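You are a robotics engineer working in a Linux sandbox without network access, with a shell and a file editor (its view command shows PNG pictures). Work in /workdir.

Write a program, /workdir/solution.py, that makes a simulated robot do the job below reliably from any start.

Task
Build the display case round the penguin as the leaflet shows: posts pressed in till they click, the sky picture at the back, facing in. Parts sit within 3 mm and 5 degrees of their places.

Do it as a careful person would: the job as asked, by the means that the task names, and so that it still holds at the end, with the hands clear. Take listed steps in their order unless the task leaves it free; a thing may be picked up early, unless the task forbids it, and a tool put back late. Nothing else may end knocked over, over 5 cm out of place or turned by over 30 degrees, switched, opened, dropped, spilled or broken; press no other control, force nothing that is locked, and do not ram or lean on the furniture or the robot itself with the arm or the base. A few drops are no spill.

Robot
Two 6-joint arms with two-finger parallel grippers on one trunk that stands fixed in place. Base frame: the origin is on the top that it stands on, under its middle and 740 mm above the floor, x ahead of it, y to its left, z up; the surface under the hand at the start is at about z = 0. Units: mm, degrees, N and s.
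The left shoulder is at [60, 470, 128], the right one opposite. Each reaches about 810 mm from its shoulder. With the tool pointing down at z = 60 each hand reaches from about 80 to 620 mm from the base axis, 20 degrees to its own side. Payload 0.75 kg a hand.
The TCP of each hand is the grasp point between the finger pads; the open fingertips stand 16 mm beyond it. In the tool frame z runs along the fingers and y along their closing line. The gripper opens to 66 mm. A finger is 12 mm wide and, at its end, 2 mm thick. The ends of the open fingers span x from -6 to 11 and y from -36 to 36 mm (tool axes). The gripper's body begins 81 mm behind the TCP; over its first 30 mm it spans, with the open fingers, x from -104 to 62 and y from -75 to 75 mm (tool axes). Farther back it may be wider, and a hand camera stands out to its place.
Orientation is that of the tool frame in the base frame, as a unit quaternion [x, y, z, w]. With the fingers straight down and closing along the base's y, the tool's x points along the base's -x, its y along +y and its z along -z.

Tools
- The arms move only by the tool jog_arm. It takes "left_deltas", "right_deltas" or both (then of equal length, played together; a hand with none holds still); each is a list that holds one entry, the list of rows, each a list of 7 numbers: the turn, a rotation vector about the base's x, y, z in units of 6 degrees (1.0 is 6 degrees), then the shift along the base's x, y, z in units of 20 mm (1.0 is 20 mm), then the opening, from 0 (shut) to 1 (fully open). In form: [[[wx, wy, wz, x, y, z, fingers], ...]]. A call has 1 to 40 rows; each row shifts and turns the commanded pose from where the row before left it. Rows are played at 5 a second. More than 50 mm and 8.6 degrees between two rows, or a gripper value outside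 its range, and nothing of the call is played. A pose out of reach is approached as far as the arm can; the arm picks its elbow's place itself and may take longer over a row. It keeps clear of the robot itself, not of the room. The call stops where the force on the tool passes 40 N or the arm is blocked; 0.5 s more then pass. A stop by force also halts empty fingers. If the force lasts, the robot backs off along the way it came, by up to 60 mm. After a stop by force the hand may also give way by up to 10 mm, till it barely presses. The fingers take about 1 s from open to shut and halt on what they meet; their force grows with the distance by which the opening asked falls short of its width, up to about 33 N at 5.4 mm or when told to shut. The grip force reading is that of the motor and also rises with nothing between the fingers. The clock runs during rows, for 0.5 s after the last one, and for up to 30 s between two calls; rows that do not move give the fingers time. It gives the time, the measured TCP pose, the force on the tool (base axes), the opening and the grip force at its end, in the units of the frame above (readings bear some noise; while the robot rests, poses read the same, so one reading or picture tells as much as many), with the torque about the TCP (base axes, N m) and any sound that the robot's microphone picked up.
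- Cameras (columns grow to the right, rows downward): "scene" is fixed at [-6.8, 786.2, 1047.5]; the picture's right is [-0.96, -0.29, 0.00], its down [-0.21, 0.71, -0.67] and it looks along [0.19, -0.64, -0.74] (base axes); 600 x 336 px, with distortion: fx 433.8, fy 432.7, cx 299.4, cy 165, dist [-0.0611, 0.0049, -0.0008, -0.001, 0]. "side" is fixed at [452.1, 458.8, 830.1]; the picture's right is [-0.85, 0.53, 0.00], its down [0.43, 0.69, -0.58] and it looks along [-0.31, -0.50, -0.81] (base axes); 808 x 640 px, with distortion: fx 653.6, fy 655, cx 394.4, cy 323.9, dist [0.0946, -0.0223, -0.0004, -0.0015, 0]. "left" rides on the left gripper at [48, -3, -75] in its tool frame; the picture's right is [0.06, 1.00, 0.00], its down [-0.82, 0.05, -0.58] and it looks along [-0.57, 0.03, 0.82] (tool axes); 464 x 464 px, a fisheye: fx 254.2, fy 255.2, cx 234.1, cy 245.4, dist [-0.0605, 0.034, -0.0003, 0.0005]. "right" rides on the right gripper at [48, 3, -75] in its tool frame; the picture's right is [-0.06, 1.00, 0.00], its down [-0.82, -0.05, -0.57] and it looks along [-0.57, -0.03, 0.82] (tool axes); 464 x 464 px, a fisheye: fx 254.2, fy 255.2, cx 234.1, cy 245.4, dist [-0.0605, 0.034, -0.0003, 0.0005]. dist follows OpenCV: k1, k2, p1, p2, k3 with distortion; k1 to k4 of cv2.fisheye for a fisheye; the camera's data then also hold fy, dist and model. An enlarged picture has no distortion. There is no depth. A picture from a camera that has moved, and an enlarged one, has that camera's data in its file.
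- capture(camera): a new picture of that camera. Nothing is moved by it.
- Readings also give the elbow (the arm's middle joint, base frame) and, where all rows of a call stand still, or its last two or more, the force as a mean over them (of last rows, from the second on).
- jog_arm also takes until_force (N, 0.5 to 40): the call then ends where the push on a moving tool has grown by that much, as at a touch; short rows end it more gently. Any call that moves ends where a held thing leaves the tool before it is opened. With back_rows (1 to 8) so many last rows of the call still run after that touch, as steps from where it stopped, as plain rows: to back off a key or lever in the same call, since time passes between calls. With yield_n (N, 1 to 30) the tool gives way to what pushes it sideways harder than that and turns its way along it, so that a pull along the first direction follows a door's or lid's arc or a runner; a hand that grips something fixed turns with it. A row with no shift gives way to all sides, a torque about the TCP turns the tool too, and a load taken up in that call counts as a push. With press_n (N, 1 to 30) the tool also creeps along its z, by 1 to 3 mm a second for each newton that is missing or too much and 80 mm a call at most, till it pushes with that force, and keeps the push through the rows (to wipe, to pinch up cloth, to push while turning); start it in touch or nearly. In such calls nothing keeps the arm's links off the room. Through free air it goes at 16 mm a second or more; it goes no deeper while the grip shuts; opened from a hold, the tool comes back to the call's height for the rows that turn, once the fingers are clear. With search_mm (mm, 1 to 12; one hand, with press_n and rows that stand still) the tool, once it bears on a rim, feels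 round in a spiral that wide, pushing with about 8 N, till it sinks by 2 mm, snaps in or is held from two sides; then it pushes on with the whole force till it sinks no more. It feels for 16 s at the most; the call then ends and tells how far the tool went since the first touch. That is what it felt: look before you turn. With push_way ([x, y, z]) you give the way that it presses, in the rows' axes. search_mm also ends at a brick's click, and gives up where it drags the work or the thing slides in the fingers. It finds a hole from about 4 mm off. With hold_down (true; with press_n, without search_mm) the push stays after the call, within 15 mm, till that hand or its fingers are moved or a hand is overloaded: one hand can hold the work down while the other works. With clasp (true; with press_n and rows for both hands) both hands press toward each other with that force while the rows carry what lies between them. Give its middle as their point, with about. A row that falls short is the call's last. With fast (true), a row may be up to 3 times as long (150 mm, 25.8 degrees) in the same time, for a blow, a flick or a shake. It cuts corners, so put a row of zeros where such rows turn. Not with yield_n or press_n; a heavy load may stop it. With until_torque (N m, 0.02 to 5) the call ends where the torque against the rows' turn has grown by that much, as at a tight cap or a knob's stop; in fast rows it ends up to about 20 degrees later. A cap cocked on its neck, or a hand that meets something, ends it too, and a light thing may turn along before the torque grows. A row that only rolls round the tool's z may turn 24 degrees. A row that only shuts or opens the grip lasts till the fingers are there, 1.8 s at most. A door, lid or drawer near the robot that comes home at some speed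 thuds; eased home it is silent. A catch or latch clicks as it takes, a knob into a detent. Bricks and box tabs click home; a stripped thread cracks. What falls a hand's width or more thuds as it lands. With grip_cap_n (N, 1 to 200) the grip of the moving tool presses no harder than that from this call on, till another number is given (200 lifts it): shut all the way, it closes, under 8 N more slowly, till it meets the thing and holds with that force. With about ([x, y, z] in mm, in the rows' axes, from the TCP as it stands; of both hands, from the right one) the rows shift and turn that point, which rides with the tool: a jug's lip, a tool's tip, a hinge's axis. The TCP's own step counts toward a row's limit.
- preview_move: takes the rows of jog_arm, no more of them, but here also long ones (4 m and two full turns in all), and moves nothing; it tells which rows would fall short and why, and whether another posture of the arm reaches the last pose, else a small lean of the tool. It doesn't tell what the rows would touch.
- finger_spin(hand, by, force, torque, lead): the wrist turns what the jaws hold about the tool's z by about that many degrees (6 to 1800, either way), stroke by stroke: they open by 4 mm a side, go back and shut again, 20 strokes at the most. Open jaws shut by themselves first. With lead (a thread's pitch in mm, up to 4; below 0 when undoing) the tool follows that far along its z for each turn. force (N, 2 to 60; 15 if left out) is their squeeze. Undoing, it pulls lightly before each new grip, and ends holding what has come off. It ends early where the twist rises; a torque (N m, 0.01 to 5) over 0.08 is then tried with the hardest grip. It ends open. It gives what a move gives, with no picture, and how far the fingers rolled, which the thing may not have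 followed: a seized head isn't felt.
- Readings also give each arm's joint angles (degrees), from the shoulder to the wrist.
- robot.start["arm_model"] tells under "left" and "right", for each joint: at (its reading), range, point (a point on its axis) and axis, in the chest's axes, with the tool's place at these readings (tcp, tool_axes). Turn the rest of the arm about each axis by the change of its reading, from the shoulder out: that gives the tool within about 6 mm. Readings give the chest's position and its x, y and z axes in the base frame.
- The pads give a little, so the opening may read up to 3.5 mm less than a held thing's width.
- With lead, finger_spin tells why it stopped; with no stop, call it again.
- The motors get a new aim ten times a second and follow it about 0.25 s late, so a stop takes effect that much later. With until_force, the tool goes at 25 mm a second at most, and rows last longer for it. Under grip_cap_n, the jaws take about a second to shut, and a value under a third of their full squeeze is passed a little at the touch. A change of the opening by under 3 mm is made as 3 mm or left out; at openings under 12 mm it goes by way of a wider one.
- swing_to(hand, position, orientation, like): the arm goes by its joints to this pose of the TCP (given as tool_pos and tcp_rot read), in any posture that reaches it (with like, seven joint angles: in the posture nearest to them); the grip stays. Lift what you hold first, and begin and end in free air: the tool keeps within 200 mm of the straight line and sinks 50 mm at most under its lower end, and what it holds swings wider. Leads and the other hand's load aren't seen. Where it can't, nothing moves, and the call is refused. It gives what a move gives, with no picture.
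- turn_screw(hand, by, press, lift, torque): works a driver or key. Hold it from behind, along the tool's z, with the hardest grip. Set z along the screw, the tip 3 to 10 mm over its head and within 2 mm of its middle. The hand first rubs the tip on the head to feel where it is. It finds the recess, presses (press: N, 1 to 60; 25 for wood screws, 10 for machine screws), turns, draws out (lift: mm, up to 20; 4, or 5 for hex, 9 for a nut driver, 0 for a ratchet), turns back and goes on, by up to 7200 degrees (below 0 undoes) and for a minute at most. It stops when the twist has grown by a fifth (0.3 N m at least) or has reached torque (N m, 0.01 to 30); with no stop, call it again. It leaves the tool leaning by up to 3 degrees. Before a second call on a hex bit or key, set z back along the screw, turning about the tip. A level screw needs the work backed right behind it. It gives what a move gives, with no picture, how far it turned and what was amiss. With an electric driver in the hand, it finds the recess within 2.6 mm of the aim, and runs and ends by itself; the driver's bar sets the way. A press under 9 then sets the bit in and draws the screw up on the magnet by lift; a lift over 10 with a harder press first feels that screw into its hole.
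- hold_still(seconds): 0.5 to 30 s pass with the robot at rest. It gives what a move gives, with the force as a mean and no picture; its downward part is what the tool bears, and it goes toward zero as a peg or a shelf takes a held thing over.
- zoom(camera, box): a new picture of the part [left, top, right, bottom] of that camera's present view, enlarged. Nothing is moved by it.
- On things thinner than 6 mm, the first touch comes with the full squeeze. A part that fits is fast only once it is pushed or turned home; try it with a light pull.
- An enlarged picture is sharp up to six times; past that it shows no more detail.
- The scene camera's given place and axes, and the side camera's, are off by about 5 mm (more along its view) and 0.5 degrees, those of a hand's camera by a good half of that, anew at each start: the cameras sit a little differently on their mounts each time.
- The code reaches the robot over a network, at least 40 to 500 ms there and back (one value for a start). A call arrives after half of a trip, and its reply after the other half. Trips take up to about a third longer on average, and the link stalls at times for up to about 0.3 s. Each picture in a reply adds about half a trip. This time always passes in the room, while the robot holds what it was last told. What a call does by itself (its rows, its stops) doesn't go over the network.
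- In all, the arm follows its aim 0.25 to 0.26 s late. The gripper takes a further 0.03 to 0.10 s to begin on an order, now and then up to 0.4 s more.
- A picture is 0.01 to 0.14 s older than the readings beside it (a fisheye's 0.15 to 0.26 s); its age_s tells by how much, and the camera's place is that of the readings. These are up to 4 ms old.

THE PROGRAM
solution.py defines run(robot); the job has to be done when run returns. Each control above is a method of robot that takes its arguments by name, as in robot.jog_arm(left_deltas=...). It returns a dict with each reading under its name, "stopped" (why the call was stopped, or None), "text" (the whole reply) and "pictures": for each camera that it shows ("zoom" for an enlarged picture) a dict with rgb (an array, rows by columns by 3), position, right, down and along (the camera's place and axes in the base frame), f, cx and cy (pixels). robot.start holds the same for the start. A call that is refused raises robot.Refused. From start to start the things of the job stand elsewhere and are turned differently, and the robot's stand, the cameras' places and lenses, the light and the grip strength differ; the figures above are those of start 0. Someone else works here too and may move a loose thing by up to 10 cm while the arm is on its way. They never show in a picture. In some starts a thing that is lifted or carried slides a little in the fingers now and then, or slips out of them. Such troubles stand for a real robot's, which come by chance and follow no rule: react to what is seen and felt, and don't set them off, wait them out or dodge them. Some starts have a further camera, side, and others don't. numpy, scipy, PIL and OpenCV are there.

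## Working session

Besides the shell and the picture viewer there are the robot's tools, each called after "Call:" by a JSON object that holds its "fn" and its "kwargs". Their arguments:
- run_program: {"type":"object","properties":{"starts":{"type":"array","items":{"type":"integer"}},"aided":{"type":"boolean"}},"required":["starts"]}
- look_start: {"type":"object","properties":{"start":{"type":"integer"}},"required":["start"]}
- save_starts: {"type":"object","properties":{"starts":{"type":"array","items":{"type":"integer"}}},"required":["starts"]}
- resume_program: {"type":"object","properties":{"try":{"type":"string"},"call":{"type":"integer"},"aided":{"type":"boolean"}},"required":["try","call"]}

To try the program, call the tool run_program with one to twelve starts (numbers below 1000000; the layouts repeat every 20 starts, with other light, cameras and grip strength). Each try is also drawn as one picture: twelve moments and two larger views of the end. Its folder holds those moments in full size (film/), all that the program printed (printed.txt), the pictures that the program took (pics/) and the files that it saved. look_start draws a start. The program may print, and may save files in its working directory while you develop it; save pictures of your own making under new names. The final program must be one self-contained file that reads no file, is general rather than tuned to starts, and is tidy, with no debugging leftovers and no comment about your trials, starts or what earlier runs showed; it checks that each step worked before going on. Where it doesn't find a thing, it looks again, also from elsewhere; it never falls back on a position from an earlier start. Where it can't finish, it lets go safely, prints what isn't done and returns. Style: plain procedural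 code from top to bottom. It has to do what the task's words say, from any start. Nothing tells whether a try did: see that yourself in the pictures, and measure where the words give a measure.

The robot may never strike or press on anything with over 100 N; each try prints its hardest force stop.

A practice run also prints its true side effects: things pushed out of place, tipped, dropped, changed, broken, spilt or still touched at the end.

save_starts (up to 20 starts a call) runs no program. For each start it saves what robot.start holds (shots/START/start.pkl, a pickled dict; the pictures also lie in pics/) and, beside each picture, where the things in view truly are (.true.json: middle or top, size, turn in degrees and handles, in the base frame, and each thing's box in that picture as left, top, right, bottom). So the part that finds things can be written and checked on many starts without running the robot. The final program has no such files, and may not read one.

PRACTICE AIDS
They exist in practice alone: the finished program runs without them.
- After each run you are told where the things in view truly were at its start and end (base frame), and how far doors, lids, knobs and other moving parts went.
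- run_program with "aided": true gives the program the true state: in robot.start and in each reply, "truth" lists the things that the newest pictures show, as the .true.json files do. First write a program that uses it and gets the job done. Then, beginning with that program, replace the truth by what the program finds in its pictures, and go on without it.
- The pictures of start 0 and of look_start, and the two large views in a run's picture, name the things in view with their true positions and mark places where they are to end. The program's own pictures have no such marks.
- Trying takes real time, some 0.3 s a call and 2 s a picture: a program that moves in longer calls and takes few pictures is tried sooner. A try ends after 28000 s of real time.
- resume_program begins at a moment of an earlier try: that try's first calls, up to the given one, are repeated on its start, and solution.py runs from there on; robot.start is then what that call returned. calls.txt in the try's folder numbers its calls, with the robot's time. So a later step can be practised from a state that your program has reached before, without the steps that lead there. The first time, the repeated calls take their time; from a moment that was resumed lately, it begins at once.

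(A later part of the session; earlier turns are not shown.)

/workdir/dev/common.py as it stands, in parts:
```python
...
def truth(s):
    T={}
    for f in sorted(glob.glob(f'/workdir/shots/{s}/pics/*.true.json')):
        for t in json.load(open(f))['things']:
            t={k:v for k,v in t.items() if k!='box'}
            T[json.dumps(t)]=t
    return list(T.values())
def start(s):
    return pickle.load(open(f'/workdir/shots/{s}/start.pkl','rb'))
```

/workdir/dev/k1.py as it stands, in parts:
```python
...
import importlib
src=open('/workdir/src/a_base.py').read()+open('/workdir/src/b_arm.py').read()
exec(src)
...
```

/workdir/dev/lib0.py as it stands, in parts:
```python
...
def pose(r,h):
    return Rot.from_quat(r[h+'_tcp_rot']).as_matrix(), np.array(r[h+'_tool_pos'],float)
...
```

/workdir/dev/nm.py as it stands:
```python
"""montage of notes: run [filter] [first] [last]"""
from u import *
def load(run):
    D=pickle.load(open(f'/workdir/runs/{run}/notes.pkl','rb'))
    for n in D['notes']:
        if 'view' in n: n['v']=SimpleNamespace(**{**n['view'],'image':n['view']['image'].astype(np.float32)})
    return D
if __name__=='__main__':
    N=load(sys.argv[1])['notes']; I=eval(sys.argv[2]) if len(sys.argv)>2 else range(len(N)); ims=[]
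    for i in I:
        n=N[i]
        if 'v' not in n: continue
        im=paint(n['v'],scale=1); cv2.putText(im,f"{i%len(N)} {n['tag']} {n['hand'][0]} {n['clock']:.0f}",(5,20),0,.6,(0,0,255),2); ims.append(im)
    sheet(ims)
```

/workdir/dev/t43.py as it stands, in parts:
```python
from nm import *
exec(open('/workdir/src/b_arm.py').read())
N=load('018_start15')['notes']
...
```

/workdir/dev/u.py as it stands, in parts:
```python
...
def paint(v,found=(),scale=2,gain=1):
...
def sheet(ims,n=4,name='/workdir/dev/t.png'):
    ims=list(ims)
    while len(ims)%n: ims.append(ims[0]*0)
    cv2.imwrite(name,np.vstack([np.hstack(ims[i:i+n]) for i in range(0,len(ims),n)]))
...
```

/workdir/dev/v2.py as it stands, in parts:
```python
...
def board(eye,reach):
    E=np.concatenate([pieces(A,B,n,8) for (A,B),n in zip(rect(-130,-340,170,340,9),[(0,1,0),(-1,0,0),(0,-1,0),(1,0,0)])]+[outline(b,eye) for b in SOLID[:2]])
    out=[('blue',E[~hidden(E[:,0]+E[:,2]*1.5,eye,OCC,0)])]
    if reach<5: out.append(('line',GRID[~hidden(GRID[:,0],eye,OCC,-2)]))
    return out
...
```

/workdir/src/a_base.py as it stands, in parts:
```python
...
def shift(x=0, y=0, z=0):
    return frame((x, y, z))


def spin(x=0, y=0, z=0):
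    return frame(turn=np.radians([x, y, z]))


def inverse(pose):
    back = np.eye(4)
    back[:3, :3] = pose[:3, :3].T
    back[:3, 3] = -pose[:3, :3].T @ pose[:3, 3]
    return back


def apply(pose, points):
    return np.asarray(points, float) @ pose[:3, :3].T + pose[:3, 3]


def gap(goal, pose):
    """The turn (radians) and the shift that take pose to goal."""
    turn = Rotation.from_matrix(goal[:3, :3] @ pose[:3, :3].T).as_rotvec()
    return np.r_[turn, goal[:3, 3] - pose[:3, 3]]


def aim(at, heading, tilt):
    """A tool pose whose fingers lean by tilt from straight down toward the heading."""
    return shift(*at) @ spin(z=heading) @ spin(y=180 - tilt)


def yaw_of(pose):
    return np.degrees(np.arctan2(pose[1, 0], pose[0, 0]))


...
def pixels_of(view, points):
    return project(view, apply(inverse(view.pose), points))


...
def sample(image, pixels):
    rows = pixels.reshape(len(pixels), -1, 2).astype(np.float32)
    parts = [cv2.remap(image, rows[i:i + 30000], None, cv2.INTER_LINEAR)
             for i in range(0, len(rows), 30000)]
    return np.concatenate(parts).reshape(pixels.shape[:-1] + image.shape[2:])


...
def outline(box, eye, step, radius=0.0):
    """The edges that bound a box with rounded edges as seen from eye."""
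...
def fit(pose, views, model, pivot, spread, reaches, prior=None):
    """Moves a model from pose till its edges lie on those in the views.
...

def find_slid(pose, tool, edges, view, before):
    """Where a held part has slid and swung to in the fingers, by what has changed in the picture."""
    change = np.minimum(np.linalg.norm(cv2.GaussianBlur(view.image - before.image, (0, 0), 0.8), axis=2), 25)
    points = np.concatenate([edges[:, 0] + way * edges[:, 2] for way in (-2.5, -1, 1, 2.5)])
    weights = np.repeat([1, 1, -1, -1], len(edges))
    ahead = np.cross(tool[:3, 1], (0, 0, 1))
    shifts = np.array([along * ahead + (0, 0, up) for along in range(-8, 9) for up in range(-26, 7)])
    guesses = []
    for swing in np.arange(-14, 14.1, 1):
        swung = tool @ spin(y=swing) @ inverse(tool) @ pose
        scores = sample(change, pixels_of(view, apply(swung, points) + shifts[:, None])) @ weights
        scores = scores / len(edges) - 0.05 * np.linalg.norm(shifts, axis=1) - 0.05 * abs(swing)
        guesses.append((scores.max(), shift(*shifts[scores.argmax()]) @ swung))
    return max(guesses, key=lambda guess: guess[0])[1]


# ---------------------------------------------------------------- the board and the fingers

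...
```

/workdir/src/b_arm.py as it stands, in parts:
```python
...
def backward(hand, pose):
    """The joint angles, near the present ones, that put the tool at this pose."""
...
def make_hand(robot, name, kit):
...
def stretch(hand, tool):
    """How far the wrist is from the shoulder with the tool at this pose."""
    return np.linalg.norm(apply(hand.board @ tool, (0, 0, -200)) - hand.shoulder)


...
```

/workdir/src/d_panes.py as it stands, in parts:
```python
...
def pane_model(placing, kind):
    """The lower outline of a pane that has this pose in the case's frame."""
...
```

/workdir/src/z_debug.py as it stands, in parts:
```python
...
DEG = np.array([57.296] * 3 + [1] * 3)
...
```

```bash
cd /workdir/dev; ./sv 022_start15 305 999 g | head -150
```

```text
 305 340 n1 r 0.2 -0.1 -0.0 | 0.2 0.1 1.1 F 0.0 -0.2 2.3 0.8
 306 342 n1 r 0.2 -0.1 -0.0 | 0.2 0.6 0.6 F 0.4 -0.4 2.3 1.3
 308 345 n1 taken r -0.1 0.1 -0.2 | -0.1 0.5 -0.9 F 0.8 -1.5 4.2 w 2.0 30.3
 318 354 n7 posts [-0. 0. -0.13 -0.32 -0.2 -0. ] doubt [0.01 0.01 0.1 0.07 0.09 0.01] e 62 0.84
 318 354 n7 slid [ 0. -0. -0. 1. -0. 0.07]
 318 354 n7 pane [ 0.05 0.34 -0.76 -0.12 0.87 0.61] [0.28 0.1 0.14 0.12 0.11 0.07] 56 0.95
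 319 356 n8 r 0.4 0.2 -0.4 | 1.1 1.7 20.4 F 1.4 5.0 1.4 2.9
 320 357 n8 r 0.1 0.4 -0.5 | 0.9 0.5 14.9 F 1.2 6.0 2.0 0.4
 321 358 n8 r -0.1 0.4 -0.3 | -0.3 0.1 11.1 F 1.3 7.0 1.1 0
 322 359 n8 r -0.1 0.4 -0.2 | -0.0 -0.0 8.1 F 2.3 6.7 1.4 0.0
 323 360 n8 r -0.0 0.3 -0.2 | -0.3 0.0 6.0 F 1.2 5.8 2.1 0.9
 324 361 n8 r -0.0 0.2 -0.1 | -0.2 -0.1 4.1 F 0.5 6.9 2.0 1.7
 325 362 n8 r 0.0 0.2 0.0 | -0.2 0.2 2.1 F 1.2 5.9 1.2 1.6
 326 363 n8 r 0.0 0.2 0.0 | -0.3 0.2 0.9 F 1.4 6.2 1.0 1.6
 327 364 n8 r -0.1 0.3 0.1 | -0.6 -0.3 -1.3 F 1.1 6.3 0.9 0.6
 331 364 n12 posts [-0. 0. -0.05 -0.01 0.13 -0. ] doubt [0.01 0.01 0.1 0.07 0.09 0.01] e 61 0.84
 331 364 n12 slid [ 0. -0. -0. -0. 0. 0.]
 331 364 n12 pane [ 0.29 -0. -0.21 -0.74 0.19 -0.06] [0.14 0.09 0.11 0.1 0.1 0.08] 72 0.97
 332 366 n13 r 0.3 0.3 -0.3 | -0.6 -0.3 12.4 F 0.3 6.2 1.8 1.4
 333 367 n13 r 0.4 0.3 -0.3 | -0.6 0.0 10.8 F 2.4 6.1 0.8 1.4
 334 368 n13 r 0.5 0.1 -0.3 | 0.4 0.4 9.3 F -0.6 1.5 0.9 1.5
 335 369 n13 r 0.3 0.1 -0.4 | 0.5 -0.4 8.1 F -0.1 1.6 0.9 1.9
 336 370 n13 r 0.3 0.1 -0.1 | 0.3 0.1 6.1 F 0.3 0.1 0.9 1.5
 337 371 n13 r 0.4 0.1 -0.3 | 0.2 -0.0 5.0 F -0.3 1.2 1.3 2.0
 338 372 n13 r 0.2 0.1 -0.3 | 0.3 -0.6 2.3 F 0.1 2.0 1.3 0.9
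 339 373 n13 r 0.3 -0.1 -0.4 | 0.8 -0.6 2.6 F 0.4 1.9 1.3 2.4
 340 374 n13 r 0.3 -0.1 -0.4 | 0.5 -0.5 2.0 F -0.1 0.7 1.4 3.0
 341 375 n13 r 0.2 -0.1 -0.3 | 0.4 -0.5 1.8 F 1.0 0.8 2.2 4.0
 342 376 n13 r 0.2 -0.1 -0.0 | 0.4 0.0 0.6 F 0.4 1.6 2.0 4.0
 343 377 n13 r 0.1 -0.0 0.2 | -0.6 -0.2 6.3 F 0.5 0.7 4.2 0
 344 378 n13 r 0.2 -0.0 0.2 | -0.6 0.3 6.3 F 1.1 1.1 5.3 1.6
 345 379 n13 r 0.2 -0.3 0.3 | 1.0 0.1 5.0 F 0.3 2.6 6.3 1.9
 345 379 n13 peck
 348 382 n13 r -0.1 -0.4 0.6 | 0.7 -0.9 5.3 F -0.2 -2.1 -1.2 2.2
 349 383 n13 r 0.0 -0.4 0.4 | 0.7 -0.5 5.2 F -0.9 -4.7 -2.1 3.7
 350 384 n13 r 0.0 -0.3 0.2 | 0.5 0.1 4.2 F -1.1 -2.6 0.0 4.3
 351 385 n13 r 0.1 -0.3 -0.1 | 0.5 0.5 4.0 F 0.0 0.9 0.4 5.7
 352 386 n13 r 0.2 -0.3 -0.0 | 0.3 0.8 2.9 F -0.1 1.2 0.8 6.2
 353 387 n13 r 0.3 -0.3 -0.2 | 0.7 0.8 1.1 F 3.6 7.3 0.7 5.7
 354 388 n13 r 0.4 -0.3 -0.2 | 0.5 0.5 -0.4 F 2.9 6.5 1.4 5.4
 355 389 n13 r 0.4 1.5 -0.4 | 1.1 0.3 1.0 F 2.1 7.5 0.4 0
 356 390 n13 r 0.3 0.9 -0.4 | 1.1 0.3 1.2 F 2.3 6.7 0.2 1.4
 357 391 n13 r 0.3 0.5 -0.1 | 1.0 -0.1 -0.2 F 2.5 8.0 0.8 1.2
 358 392 n13 r 0.4 1.0 -0.4 | 0.9 -0.3 9.4 F 2.4 6.9 1.1 0.6
 359 393 n13 r 0.4 0.2 -0.3 | 0.9 -0.1 4.7 F 1.8 3.3 1.3 0
 360 394 n13 r 0.6 0.2 -0.2 | 0.6 0.2 3.4 F 2.1 2.5 1.8 0.8
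 361 394 n13 r 0.5 0.2 -0.4 | 0.7 -0.0 2.6 F 1.2 1.2 2.0 1.6
 362 396 n13 r 0.2 0.4 -0.4 | 0.7 -0.0 1.0 F 2.4 -0.7 0.3 1.1
 363 396 n13 r 0.3 0.2 -0.2 | 0.9 0.1 0.9 F 2.7 1.6 1.9 2.2
 364 398 n13 r 0.2 0.2 -0.4 | 0.7 -0.1 0.6 F 2.5 1.2 2.5 3.1
 365 398 n13 r 0.3 0.1 -0.4 | 0.6 -0.1 78.4 F 2.2 2.2 3.1 0.8
 366 399 n13 r 0.3 0.1 -0.1 | 0.4 -0.1 67.8 F 2.3 3.2 2.9 0.2
 367 400 n13 r 0.2 -0.0 -0.1 | 0.6 0.1 58.5 F 2.9 3.7 3.7 0.9
 368 401 n13 r 0.3 -0.0 -0.1 | 0.4 0.5 48.7 F 2.3 2.6 2.6 1.1
 369 402 n13 r 0.3 -0.1 -0.0 | 0.2 0.2 38.9 F 2.6 3.0 3.7 1.3
 370 403 n13 r 0.3 -0.1 -0.0 | -0.1 -0.3 29.4 F 2.2 3.9 2.6 1.8
 371 404 n13 r 0.3 -0.1 0.1 | -0.3 0.1 18.8 F 2.3 2.4 3.2 1.2
 372 405 n13 r 0.1 0.0 0.2 | -0.8 -0.0 9.4 F 2.8 2.0 2.8 0.3
 373 406 n13 r 0.1 0.0 0.3 | -0.7 0.0 5.6 F 2.6 2.7 2.5 0.7
 374 407 n13 r 0.2 -0.1 0.4 | -0.5 0.8 4.8 F 2.5 2.1 9.2 2.4
 375 408 n13 seated r 0.6 -0.4 0.4 | -0.1 1.1 3.0 F 2.6 6.7 6.1 w 2.0
 379 415 n13 CHECKPOINT right
 379 415 n13 PANE front right [ 0. 0. 90.1]
 387 426 n15 r -0.4 0.5 0.3 | 0.1 -11.8 30.9 F -0.7 -0.9 2.0 0.1
 388 427 n15 r -0.4 0.5 0.2 | 0.6 -9.6 25.8 F 0.8 0.1 1.6 0.5
 389 428 n15 r -0.4 0.5 0.2 | 0.0 -7.6 20.3 F -0.3 -0.6 2.1 0.6
 390 429 n15 r -0.0 0.3 0.2 | -0.8 -5.4 13.7 F 0.2 0.1 2.2 0
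 391 430 n15 r -0.2 0.0 0.4 | -0.5 -2.7 8.5 F 0.9 -1.0 1.8 0.2
 392 431 n15 r -0.3 -0.0 0.4 | 0.3 -1.6 4.8 F 0.5 -0.9 2.2 0.4
 393 432 n15 r -0.2 0.1 0.3 | 0.7 -0.5 2.6 F 0.6 -0.6 1.6 0.2
 394 432 n15 r -0.1 0.1 -0.1 | -0.8 0.2 -0.2 F 1.1 0.4 1.9 0
 396 436 n15 taken r -0.1 -0.3 0.2 | -1.0 0.3 -0.5 F 0.8 -1.2 0.7 w 2.0 30.2
 406 444 n21 posts [-0. 0. 0.18 -0.73 0.17 -0. ] doubt [0.01 0.01 0.04 0.05 0.08 0.01] e 72 1.00
 406 444 n21 slid [ 0. -0. -0. 6.42 0.06 -5.54]
 406 444 n21 pane [-0.68 -2.12 -0.05 5.25 0.69 -4.3 ] [0.12 0.28 0.07 0.07 0.13 0.07] 52 0.85
 407 447 n22 r 1.3 -0.6 -0.1 | -0.8 3.5 16.8 F -2.7 -3.0 -2.2 2.6
 408 448 n22 r 1.1 -0.6 -0.5 | 1.1 2.6 16.4 F -1.0 -2.6 -1.6 5.1
 409 449 n22 r 0.3 -0.1 -0.3 | -0.1 0.5 12.5 F -1.6 -2.8 -1.2 4.3
 410 450 n22 r 0.5 -0.1 -0.3 | -0.1 1.2 12.3 F -0.4 0.7 1.6 7.1
 411 450 n22 r 0.2 -0.0 -0.3 | -0.4 0.4 8.2 F 1.6 0.5 1.9 6.0
 412 452 n22 r 0.1 -0.1 -0.2 | -0.4 -0.4 4.5 F 0.9 1.5 1.3 5.3
 413 452 n22 r 0.1 -0.2 -0.3 | 0.1 -0.3 2.1 F 0.2 1.3 0.2 4.9
 414 454 n22 r 0.1 -0.2 -0.3 | 0.2 -0.1 1.9 F -0.4 -1.2 0.5 5.9
 415 454 n22 r 0.3 -0.3 -0.2 | 0.7 0.5 2.0 F 0.4 0.4 1.1 7.2
 416 455 n22 r 0.1 -0.2 -0.3 | 0.5 -0.1 -0.4 F 0.2 1.5 1.9 6.0
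 420 455 n26 posts [-0. 0. -0.02 0.03 -0.04 -0. ] doubt [0.01 0.01 0.04 0.05 0.08 0.01] e 69 0.99
 420 455 n26 slid [ 0. -1. -0.01 5.83 0.04 -2.69]
 420 455 n26 pane [ 0.61 -1.3 1.34 4.28 -0.78 -0.9 ] [0.17 0.17 0.1 0.1 0.14 0.11] 50 0.69
 420 455 n27 NOT IN
 427 458 n33 posts [-0. 0. -0.03 0.08 -0.11 -0. ] doubt [0.01 0.01 0.04 0.05 0.08 0.01] e 69 0.96
 427 458 n33 slid [ -0.06 -3. 0.01 8.41 -0.16 -20.49]
 427 458 n33 pane [ -0.15 -3.03 1.71 8.02 -0.37 -20.93] [0.18 0.26 0.12 0.11 0.17 0.13] 34 0.47
 431 458 n38 posts [-0. 0. 0.02 -0.11 0.1 -0. ] doubt [0.01 0.01 0.04 0.05 0.08 0.01] e 70 0.97
 431 458 n38 slid [ 0.24 4.99 -0.01 -16.24 0.78 5.87]
 431 458 n38 pane [ -0.09 4.58 -1.58 -11.21 3.46 8.79] [0.22 0.31 0.08 0.08 0.23 0.15] 34 0.51
 431 458 n39 NOT IN
 438 462 n45 posts [-0. 0. -0.07 0.25 -0.29 -0. ] doubt [0.01 0.01 0.03 0.04 0.08 0.01] e 76 0.99
 438 462 n45 slid [-0.04 -2. -0. 6.18 -0.12 -5.68]
 438 462 n45 pane [ 0.12 -3.97 0.01 5.59 -1.8 -5.64] [0.28 0.45 0.27 0.77 0.96 0.56] 27 0.59
 439 464 n46 r 2.8 0.1 -0.1 | 1.5 2.8 17.7 F -1.9 -4.0 -3.4 4.5
 440 465 n46 r 1.6 0.0 -0.2 | 2.3 1.3 15.5 F -2.4 -4.3 -2.8 5.3
 441 466 n46 r 0.9 0.3 -0.2 | 0.2 1.0 12.2 F -2.3 -3.9 -3.0 5.0
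 442 467 n46 r 0.6 0.4 -0.2 | -0.8 0.8 10.7 F -0.2 -1.9 -0.1 6.5
 443 468 n46 r 0.4 -0.2 -0.2 | 0.6 1.1 8.8 F -0.9 0.0 1.7 7.6
 444 469 n46 r 0.4 -0.3 -0.4 | 1.2 0.9 6.7 F 1.3 4.2 2.2 8.5
 445 470 n46 r 0.3 -0.3 -0.0 | 0.6 0.5 4.2 F 1.4 4.3 2.3 9.0
 446 471 n46 r -0.1 -0.0 0.1 | -0.8 -1.4 -1.4 F 2.8 5.9 2.1 5.3
 450 471 n50 posts [-0. 0. 0.15 -0.43 0.62 -0. ] doubt [0.01 0.01 0.04 0.05 0.08 0.01] e 72 0.97
 450 471 n50 slid [ -0.02 -1. 0. 9. -0.1 -13.49]
 450 471 n50 pane [ 0.97 -2.55 0.3 9.42 -0.78 -13.81] [0.21 0.16 0.08 0.1 0.19 0.15] 35 0.45
 450 471 n51 NOT IN
 457 473 n57 posts [-0. -0. -0.16 0.47 -0.79 0. ] doubt [0.01 0.01 0.03 0.04 0.07 0.01] e 85 0.98
 457 473 n57 slid [ -0.28 -10.99 0.22 24.37 -0.57 2.17]
 457 473 n57 pane [ 0.32 -11.6 -0.48 25.5 -0.31 3.67] [0.29 0.5 0.51 0.18 0.35 0.15] 12 0.19
 458 476 n58 r 5.8 0.6 -0.3 | -1.1 23.1 23.6 F -2.6 -5.0 -4.8 0
 459 477 n58 r 3.3 0.3 -0.0 | -1.2 21.6 21.8 F -2.4 -6.6 -4.0 1.2
 460 478 n58 r 1.6 0.1 -0.1 | -0.2 17.9 18.4 F -1.9 -8.2 -4.3 0.8
 461 479 n58 r 1.3 0.1 -0.0 | -1.0 16.9 16.7 F -2.2 -4.1 -2.1 2.2
 462 480 n58 r 0.9 0.2 0.0 | -1.3 15.0 14.3 F 2.2 5.5 3.1 2.7
 463 481 n58 r -0.5 0.6 -0.1 | -1.7 10.8 3.7 F 2.9 8.9 3.4 0
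 464 482 n58 r -0.4 0.5 -0.0 | -2.3 9.5 3.2 F 3.2 8.5 3.4 1.2
 465 483 n58 r -0.4 0.5 0.1 | -2.8 8.2 2.0 F 3.3 8.3 4.1 1.4
 466 484 n58 r -0.1 0.1 0.1 | -1.1 6.8 0.2 F 2.6 9.1 4.4 0.8
 470 484 n62 posts [-0. -0. 0.07 -0.19 0.32 0. ] doubt [0.01 0.01 0.03 0.04 0.07 0.01] e 86 0.99
 470 484 n62 slid [ -0. -0. -0. 0.47 0.03 -19.02]
 470 484 n62 pane [ -0.18 0.35 1.11 0.83 -0.06 -18.88] [0.22 0.18 0.07 0.15 0.21 0.2 ] 29 0.36
 470 484 n63 NOT IN
 472 484 n65 TROUBLE pane does not go in
```

```bash
cd /workdir/dev; cat > t45.py <<'E'
from nm import *
N=load('022_start15')['notes']
for i in range(13,28): print(i,N[i]['tag'],N[i]['hand'],end='; ')
b=[n for n in N if n['tag']=='before'][1]['v']
ims=[paint(b,scale=1)]
for i in (20,25):
    v=N[i]['v']; ch=np.minimum(np.linalg.norm(cv2.GaussianBlur(v.image-b.image,(0,0),.8),axis=2),25)
    ims+=[paint(v,scale=1),np.repeat((ch*10).astype(np.uint8)[...,None],3,2)]
ims+=[paint(N[i]['v'],scale=1) for i in (21,24,26)]
sheet(ims,4)
E
python3 t45.py
```

```text
13 pane right; 14 look right; 15 look right; 16 before left; 17 look right; 18 look right; 19 look right; 20 look left; 21 look left; 22 pane right; 23 look right; 24 look right; 25 look left; 26 look left; 27 pane right; 
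```

View /workdir/dev/t.png

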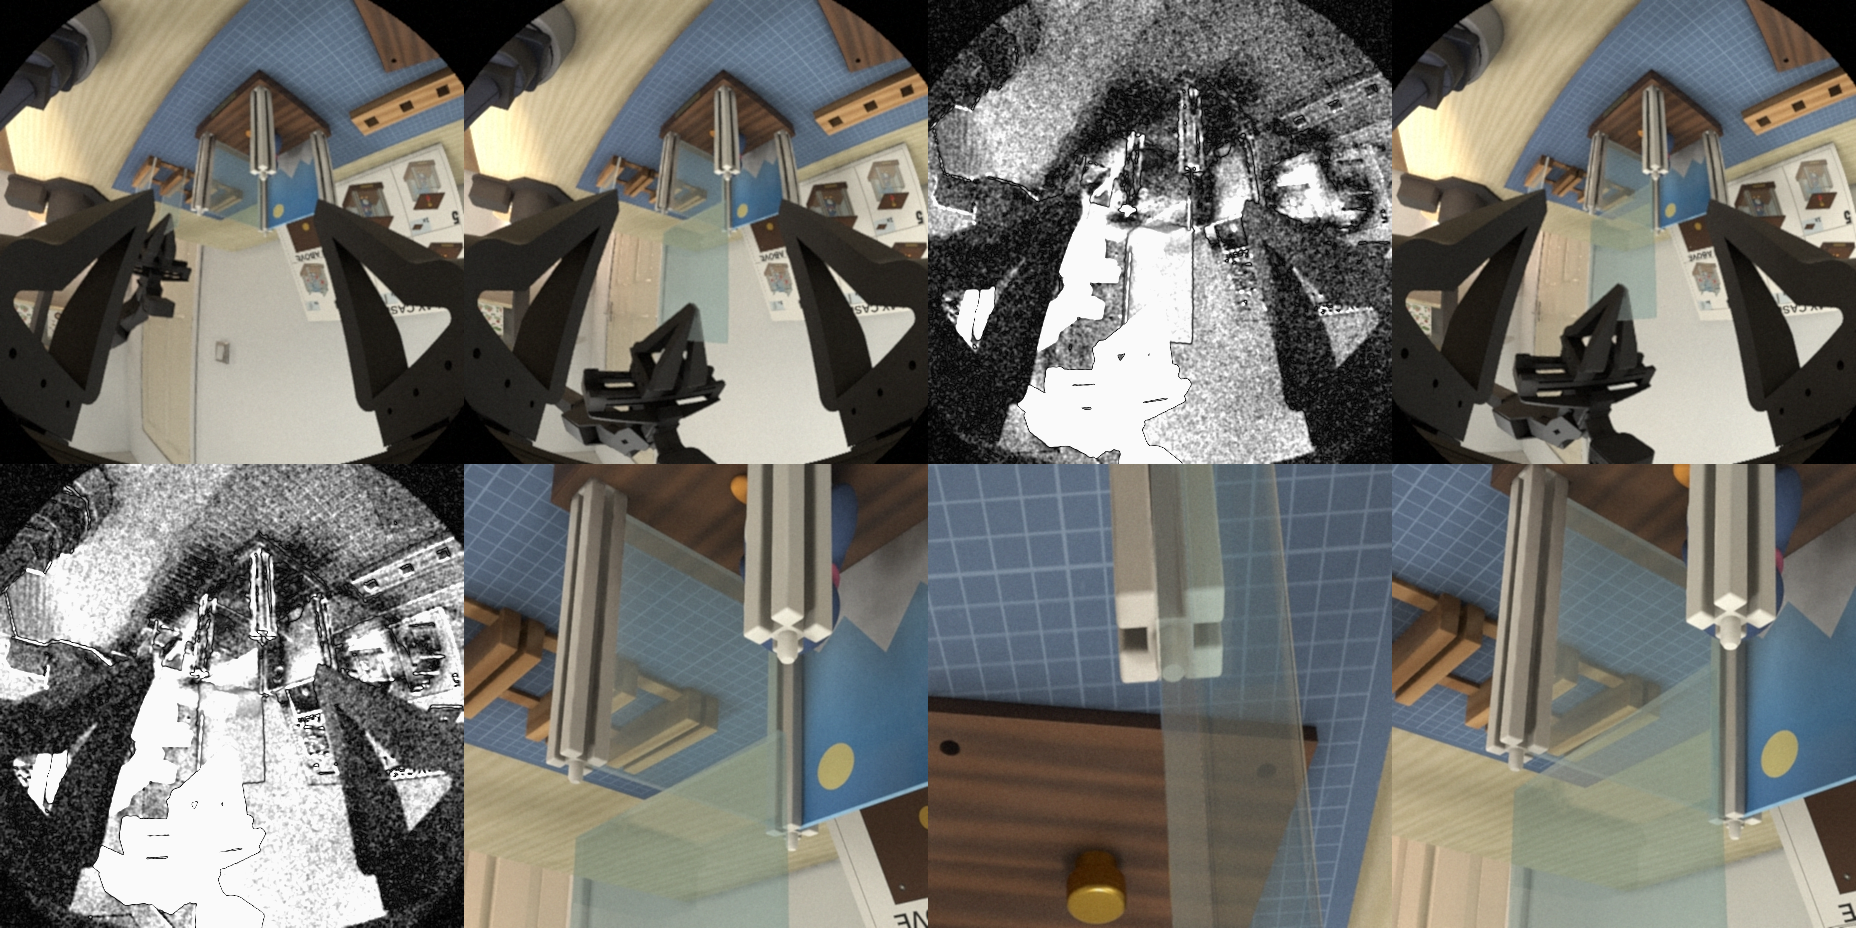

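```bash
cd /workdir/src; python3 - <<'E'
s=open('a_base.py').read()
a=s.index('def find_slid('); b=s.index('# ---------------------------------------------------------------- the board and the fingers')
s=s[:a]+'''def change_of(view, before):
    """How much each pixel differs, from 0 to 1, between two pictures taken from one place.
    Colour counts for more than brightness, which exposure and shadows change."""
    ratio = np.log((cv2.GaussianBlur(view.image, (0, 0), 0.8) + 20) / (cv2.GaussianBlur(before.image, (0, 0), 0.8) + 20))
    ratio -= np.median(ratio[before.image.mean(2) > 70], axis=0)
    brightness = ratio.mean(2, keepdims=True)
    return np.tanh(np.linalg.norm(ratio - 0.85 * brightness, axis=2) ** 2 / 0.06 ** 2)


def find_slid(pose, tool, edges, view, before):
    """Where a held part has slid and swung to in the fingers, by what has changed in the picture."""
    change = change_of(view, before)
    points = np.concatenate([edges[:, 0] + way * edges[:, 2] for way in (-3, -1.2, 1.2, 3)])
    weights = np.repeat([1, 1, -1, -1], len(edges)) / len(edges) / 2
    ahead = np.cross(tool[:3, 1], (0, 0, 1))
    shifts = np.array([along * ahead + (0, 0, up) for along in range(-8, 9) for up in range(-26, 7)])
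    guesses = []
    for swing in np.arange(-14, 14.1, 1):
        swung = tool @ spin(y=swing) @ inverse(tool) @ pose
        scores = sample(change, pixels_of(view, apply(swung, points) + shifts[:, None])) @ weights
        scores -= 0.002 * (np.linalg.norm(shifts, axis=1) + abs(swing))
        guesses.append((scores.max(), shift(*shifts[scores.argmax()]) @ swung))
    return max(guesses, key=lambda guess: guess[0])[1]


'''+s[b:]
open('a_base.py','w').write(s)
E
cd ../dev; cat > t46.py <<'E'
from nm import *
exec(open('/workdir/src/b_arm.py').read()); exec(open('/workdir/src/c_posts.py').read()); exec(open('/workdir/src/d_panes.py').read())
ims=[]
for run in sys.argv[1:]:
    N=load(run)['notes']; first=None
    for i,n in enumerate(N):
        if n['tag']=='before': b=n['v']; first=None
        if n['tag']!='pane': continue
        first=n['held'] if first is None else first
        own,wide,close=(N[i-k]['v'] for k in (3,2,1)); tool=n['pose']; pane=tool@first
        kind='any' if run.startswith('019') and i<12 else 'tinted'
        model=pane_model(inverse(n['case'])@pane,kind); t=time.time()
        g=find_slid(pane,tool,model(apply(inverse(pane),wide.pose[:3,3]),0)[0][1],wide,b); t=time.time()-t
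        r=fit(g,[own,close],model,g[:3,3],(0.7,0.7,0.7,1.5,1.5,1.5),(2,1.5,1,0.8))
        print(run,i,gap(inverse(pane)@g,np.eye(4))*DEG,gap(inverse(pane)@r.pose,np.eye(4))*DEG,r.edges,round(r.edge_share,2),round(t,1))
        ch=np.repeat((change_of(wide,b)*255).astype(np.uint8)[100:332,116:348,None],3,2)
        ims+=[cv2.resize(ch,(464,464)),paint(close,r.found,1)]
sheet(ims[:16],4)
E
python3 t46.py 019_start15 022_start15
```

```text
019_start15 10 [ 0.   -2.   -0.    1.62 -0.04 -6.09] [-0.11 -1.11 -0.18  0.99  0.97 -3.4 ] 71 1.0 0.3
019_start15 19 [ 0.   -1.    0.    2.94  0.02 -5.92] [ 0.01  0.53 -0.48  2.57  1.04 -4.76] 66 0.92 0.3
022_start15 8 [ 0. -0. -0. -0.  0.  0.] [ 0.05  0.34 -0.77 -0.12  0.88  0.61] 56 0.95 0.3
022_start15 13 [ 0.    1.    0.   -2.55  0.01 -0.05] [ 0.38  0.36 -0.99 -0.89  1.12  0.57] 73 0.99 0.3
022_start15 22 [ 0.01 -2.    0.01  2.57  0.04 -6.01] [ 0.05 -2.37  0.23  2.24 -0.59 -5.42] 41 0.93 0.3
022_start15 27 [ 0.   -1.    0.    1.09 -0.03 -5.07] [-0.05 -2.21  0.08  1.65 -0.73 -5.88] 48 0.89 0.3
022_start15 34 [ 0.01 -3.    0.01  2.36  0.   -5.24] [-0.05 -2.35  0.43  2.51 -0.   -5.03] 32 0.76 0.3
022_start15 39 [ 0.01 -3.    0.01  2.35  0.01 -5.23] [-0.02 -2.32  0.42  2.47 -0.17 -4.88] 31 0.74 0.3
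022_start15 46 [ 0.01 -3.    0.01  2.33 -0.02 -6.17] [-0.3  -2.58  0.42  3.01  0.43 -5.15] 48 0.91 0.3
022_start15 51 [ 0.01 -2.    0.01  3.19  0.04 -6.04] [-0.03 -2.48  0.38  2.59 -0.54 -5.55] 35 0.81 0.3
022_start15 58 [ 0.   -1.    0.    0.69  0.05 -5.3 ] [-0.76 -1.62 -0.24  2.57  0.82 -4.7 ] 34 0.94 0.3
022_start15 63 [ 0.01 -2.    0.01  2.05  0.11 -4.83] [-0.44 -2.06  0.02  2.48  0.6  -4.37] 41 0.95 0.3
```

View /workdir/dev/t.png

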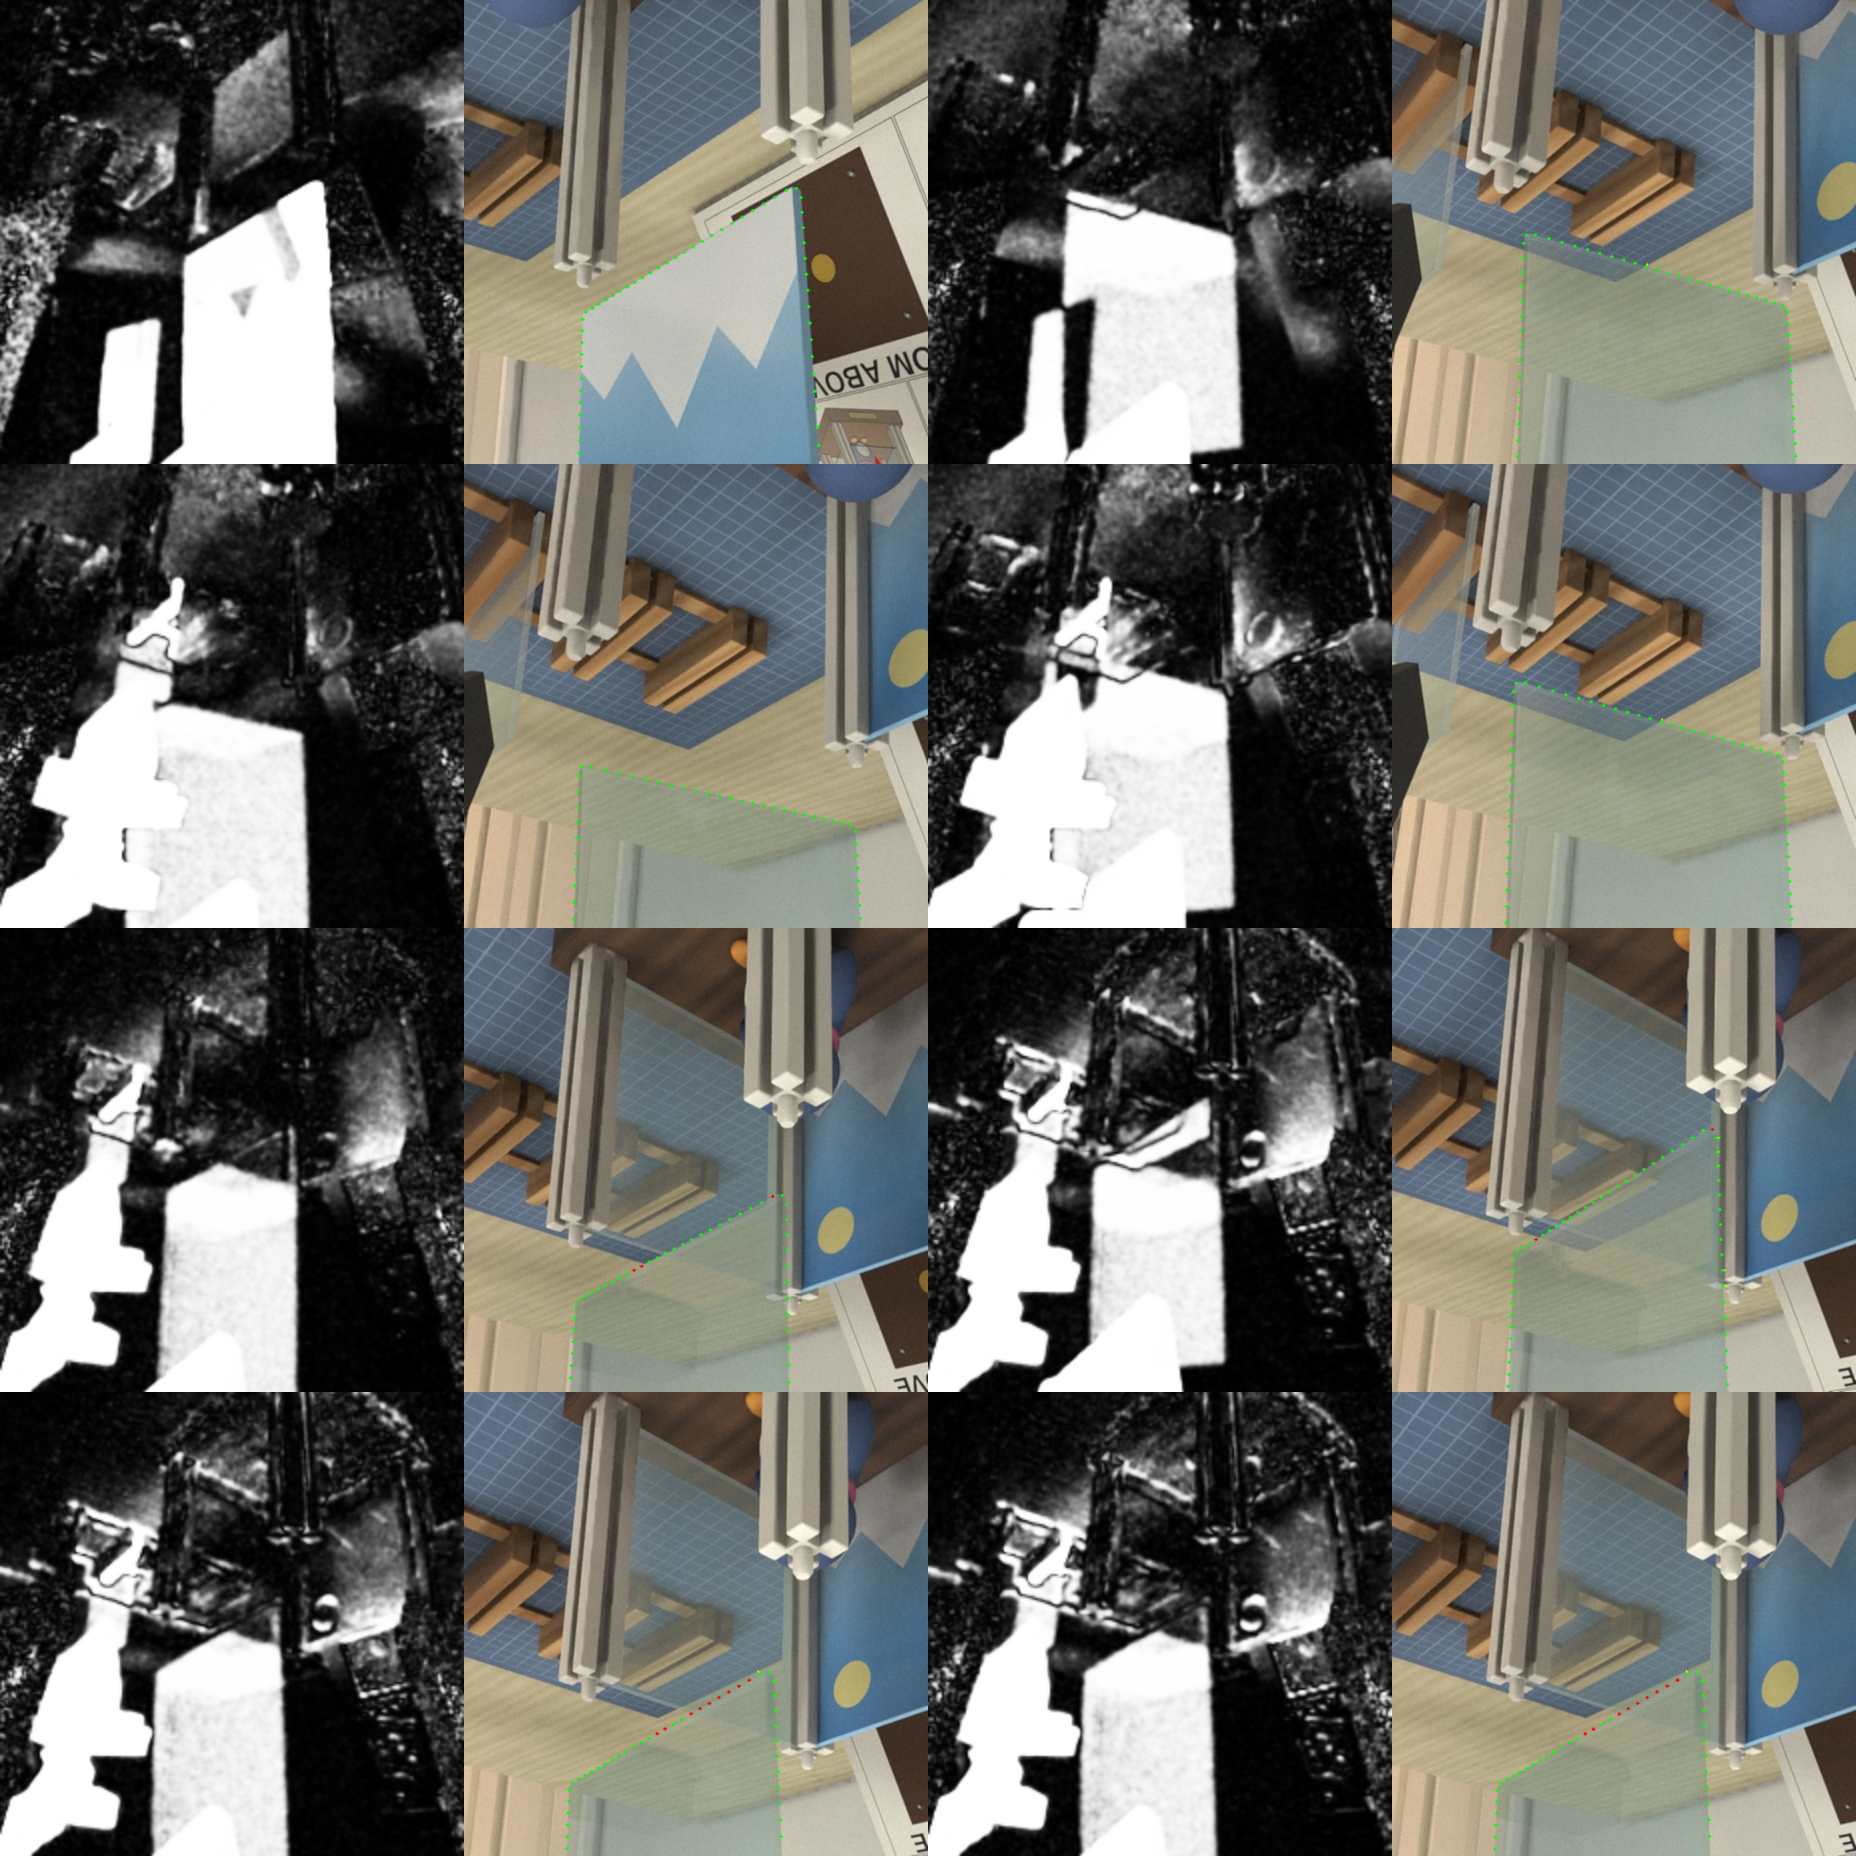

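```bash
cd /workdir/dev; cat > t47.py <<'E'
from nm import *
exec(open('/workdir/src/b_arm.py').read())
def record(*a): pass
N=load('022_start15')['notes']
v=N[24]['v']; lid=shift(-28,255,9)@spin(z=-10)
r=fit(lid,[v,N[23]['v']],lambda eye,reach:[("any",outline((-66,-66,0,66,66,8),eye,4,0.3))],lid[:3,3],(.01,.01,3,3,3,.01),(4,2,1)); print(gap(r.pose,lid)*DEG,r.edges,r.edge_share); lid=r.pose
S=8; im=paint(v,scale=S,gain=1.6)
a=np.radians(np.arange(0,360,10))
for rad,z,c in ((10,26,(0,0,255)),(10,18,(0,255,0)),(7,8,(255,0,0))):
    for p in pixels_of(v,apply(lid,np.c_[rad*np.cos(a),rad*np.sin(a),0*a+z])): cv2.circle(im,tuple(int(x) for x in (p+.5)*S),2,c,-1)
for p in pixels_of(v,apply(lid,np.r_[np.c_[52+3.5*np.cos(a),-52+3.5*np.sin(a),0*a+8]])): cv2.circle(im,tuple(int(x) for x in (p+.5)*S),2,(0,0,255),-1)
cv2.imwrite('t.png',np.hstack([im[2950:3712,1000:1700],im[1900:2662,0:500]]))
for s in range(20):
    st=start(s); T={t['name']:t for t in truth(s)}
    P=np.array(T['penguin plinth']['centre'][:2]); L=T['case lid']
    h=make_hand(SimpleNamespace(start=st),'left',None); h.board=shift(*P)
    lid=shift(*(np.array(L['centre'][:2])-P),9)@spin(z=L['yaw']); out=[]
    lo=np.array([-175,-104,2,-175,-105,-175]); hi=np.array([175,70,178,175,126,175])
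    for tilt in (0,10,20,30):
        best=None
        for k in range(4):
            for hd in range(-100,-19,10):
                hold=aim((0,0,24),hd,tilt); l=lid@spin(z=90*k)
                if abs((yaw_of(l)+180)%360-180)>60: continue
                try: A=[np.degrees(backward(h,h.board@p@hold)) for p in (l,shift(z=170))]
                except Trouble: continue
                sp=stretch(h,shift(z=170)@hold); w=apply(h.board@l@hold,(0,0,-200))-h.shoulder
                m=min(min((a-lo).min(),(hi-a).min()) for a in A)
                sc=max(sp,540)-min(m,20)*2-min(np.hypot(*w[:2]),200)*.2
                if best is None or sc<best[0]: best=(sc,f"t{tilt} h{hd} sp{sp:.0f} r{np.hypot(*w[:2]):.0f} m{m:.0f}")
        out.append(best and best[1])
    print(s,P,L['centre'][:2],L['yaw'],out)
E
python3 t47.py
```

```text
[-0.   -0.   -0.15  0.27  0.08 -0.  ] 173 0.8963730569948186
0 [275.   0.] [154.0, 174.0] 0.0 ['t0 h-100 sp581 r311 m25', 't10 h-70 sp549 r276 m43', 't20 h-100 sp527 r252 m39', 't30 h-100 sp499 r227 m33']
1 [325.  50.] [256.0, 329.0] -93.0 ['t0 h-100 sp563 r242 m30', 't10 h-100 sp540 r230 m36', 't20 h-100 sp515 r224 m34', 't30 h-100 sp490 r223 m33']
2 [275.   0.] [248.0, 233.0] 88.0 ['t0 h-100 sp581 r303 m25', 't10 h-70 sp549 r270 m43', 't20 h-100 sp527 r264 m42', 't30 h-100 sp499 r251 m38']
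3 [275.   0.] [152.0, 248.0] 100.0 ['t0 h-100 sp581 r240 m25', 't10 h-70 sp549 r206 m31', 't20 h-30 sp528 r200 m30', 't30 h-20 sp511 r205 m29']
4 [275.   0.] [247.0, 302.0] 169.0 ['t0 h-100 sp581 r251 m25', 't10 h-70 sp549 r225 m35', 't20 h-100 sp527 r236 m36', 't30 h-100 sp499 r235 m35']
5 [325.  50.] [221.0, 277.0] -37.0 ['t0 h-100 sp563 r251 m30', 't10 h-100 sp540 r252 m40', 't20 h-100 sp515 r257 m40', 't30 h-100 sp490 r265 m41']
6 [275.   0.] [147.0, 248.0] -118.0 ['t0 h-100 sp581 r238 m25', 't10 h-70 sp549 r209 m32', 't20 h-100 sp527 r212 m32', 't30 h-100 sp499 r206 m29']
7 [325. -50.] [263.0, 218.0] 65.0 [None, None, 't20 h-60 sp575 r270 m36', 't30 h-60 sp540 r247 m37']
8 [275.  50.] [228.0, 353.0] 89.0 ['t0 h-100 sp542 r205 m31', 't10 h-100 sp517 r193 m29', 't20 h-100 sp490 r188 m27', 't30 h-100 sp463 r188 m26']
9 [275.   0.] [137.0, 234.0] 140.0 ['t0 h-100 sp581 r248 m25', 't10 h-70 sp549 r222 m34', 't20 h-100 sp527 r232 m35', 't30 h-100 sp499 r230 m34']
10 [325.  50.] [237.0, 310.0] 174.0 ['t0 h-100 sp563 r239 m30', 't10 h-100 sp540 r226 m35', 't20 h-100 sp515 r217 m33', 't30 h-100 sp490 r214 m31']
11 [325.  50.] [247.0, 271.0] -17.0 ['t0 h-100 sp563 r273 m30', 't10 h-100 sp540 r263 m41', 't20 h-100 sp515 r258 m41', 't30 h-100 sp490 r257 m39']
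12 [275. -50.] [229.0, 256.0] -1.0 [None, 't10 h-70 sp590 r240 m31', 't20 h-70 sp556 r209 m31', 't30 h-100 sp537 r221 m32']
13 [275.   0.] [248.0, 181.0] 91.0 ['t0 h-100 sp581 r345 m25', 't10 h-70 sp549 r311 m43', 't20 h-100 sp527 r298 m49', 't30 h-100 sp499 r279 m44']
14 [325.  50.] [239.0, 232.0] 95.0 ['t0 h-100 sp563 r298 m30', 't10 h-100 sp540 r273 m41', 't20 h-100 sp515 r251 m39', 't30 h-100 sp490 r233 m35']
15 [275.   0.] [247.0, 255.0] -10.0 ['t0 h-100 sp581 r285 m25', 't10 h-70 sp549 r256 m41', 't20 h-100 sp527 r259 m41', 't30 h-100 sp499 r252 m38']
16 [275.   0.] [148.0, 215.0] -15.0 ['t0 h-100 sp581 r270 m25', 't10 h-70 sp549 r236 m37', 't20 h-100 sp527 r226 m34', 't30 h-100 sp499 r210 m30']
17 [325.   0.] [189.0, 229.0] -105.0 ['t0 h-20 sp602 r273 m17', 't10 h-60 sp569 r240 m38', 't20 h-80 sp539 r219 m33', 't30 h-100 sp524 r228 m34']
18 [275.   0.] [151.0, 177.0] -1.0 ['t0 h-100 sp581 r307 m25', 't10 h-70 sp549 r272 m43', 't20 h-100 sp527 r249 m39', 't30 h-100 sp499 r224 m33']
19 [325.  50.] [287.0, 348.0] 12.0 ['t0 h-100 sp563 r257 m30', 't10 h-100 sp540 r242 m38', 't20 h-100 sp515 r231 m35', 't30 h-100 sp490 r224 m33']
```

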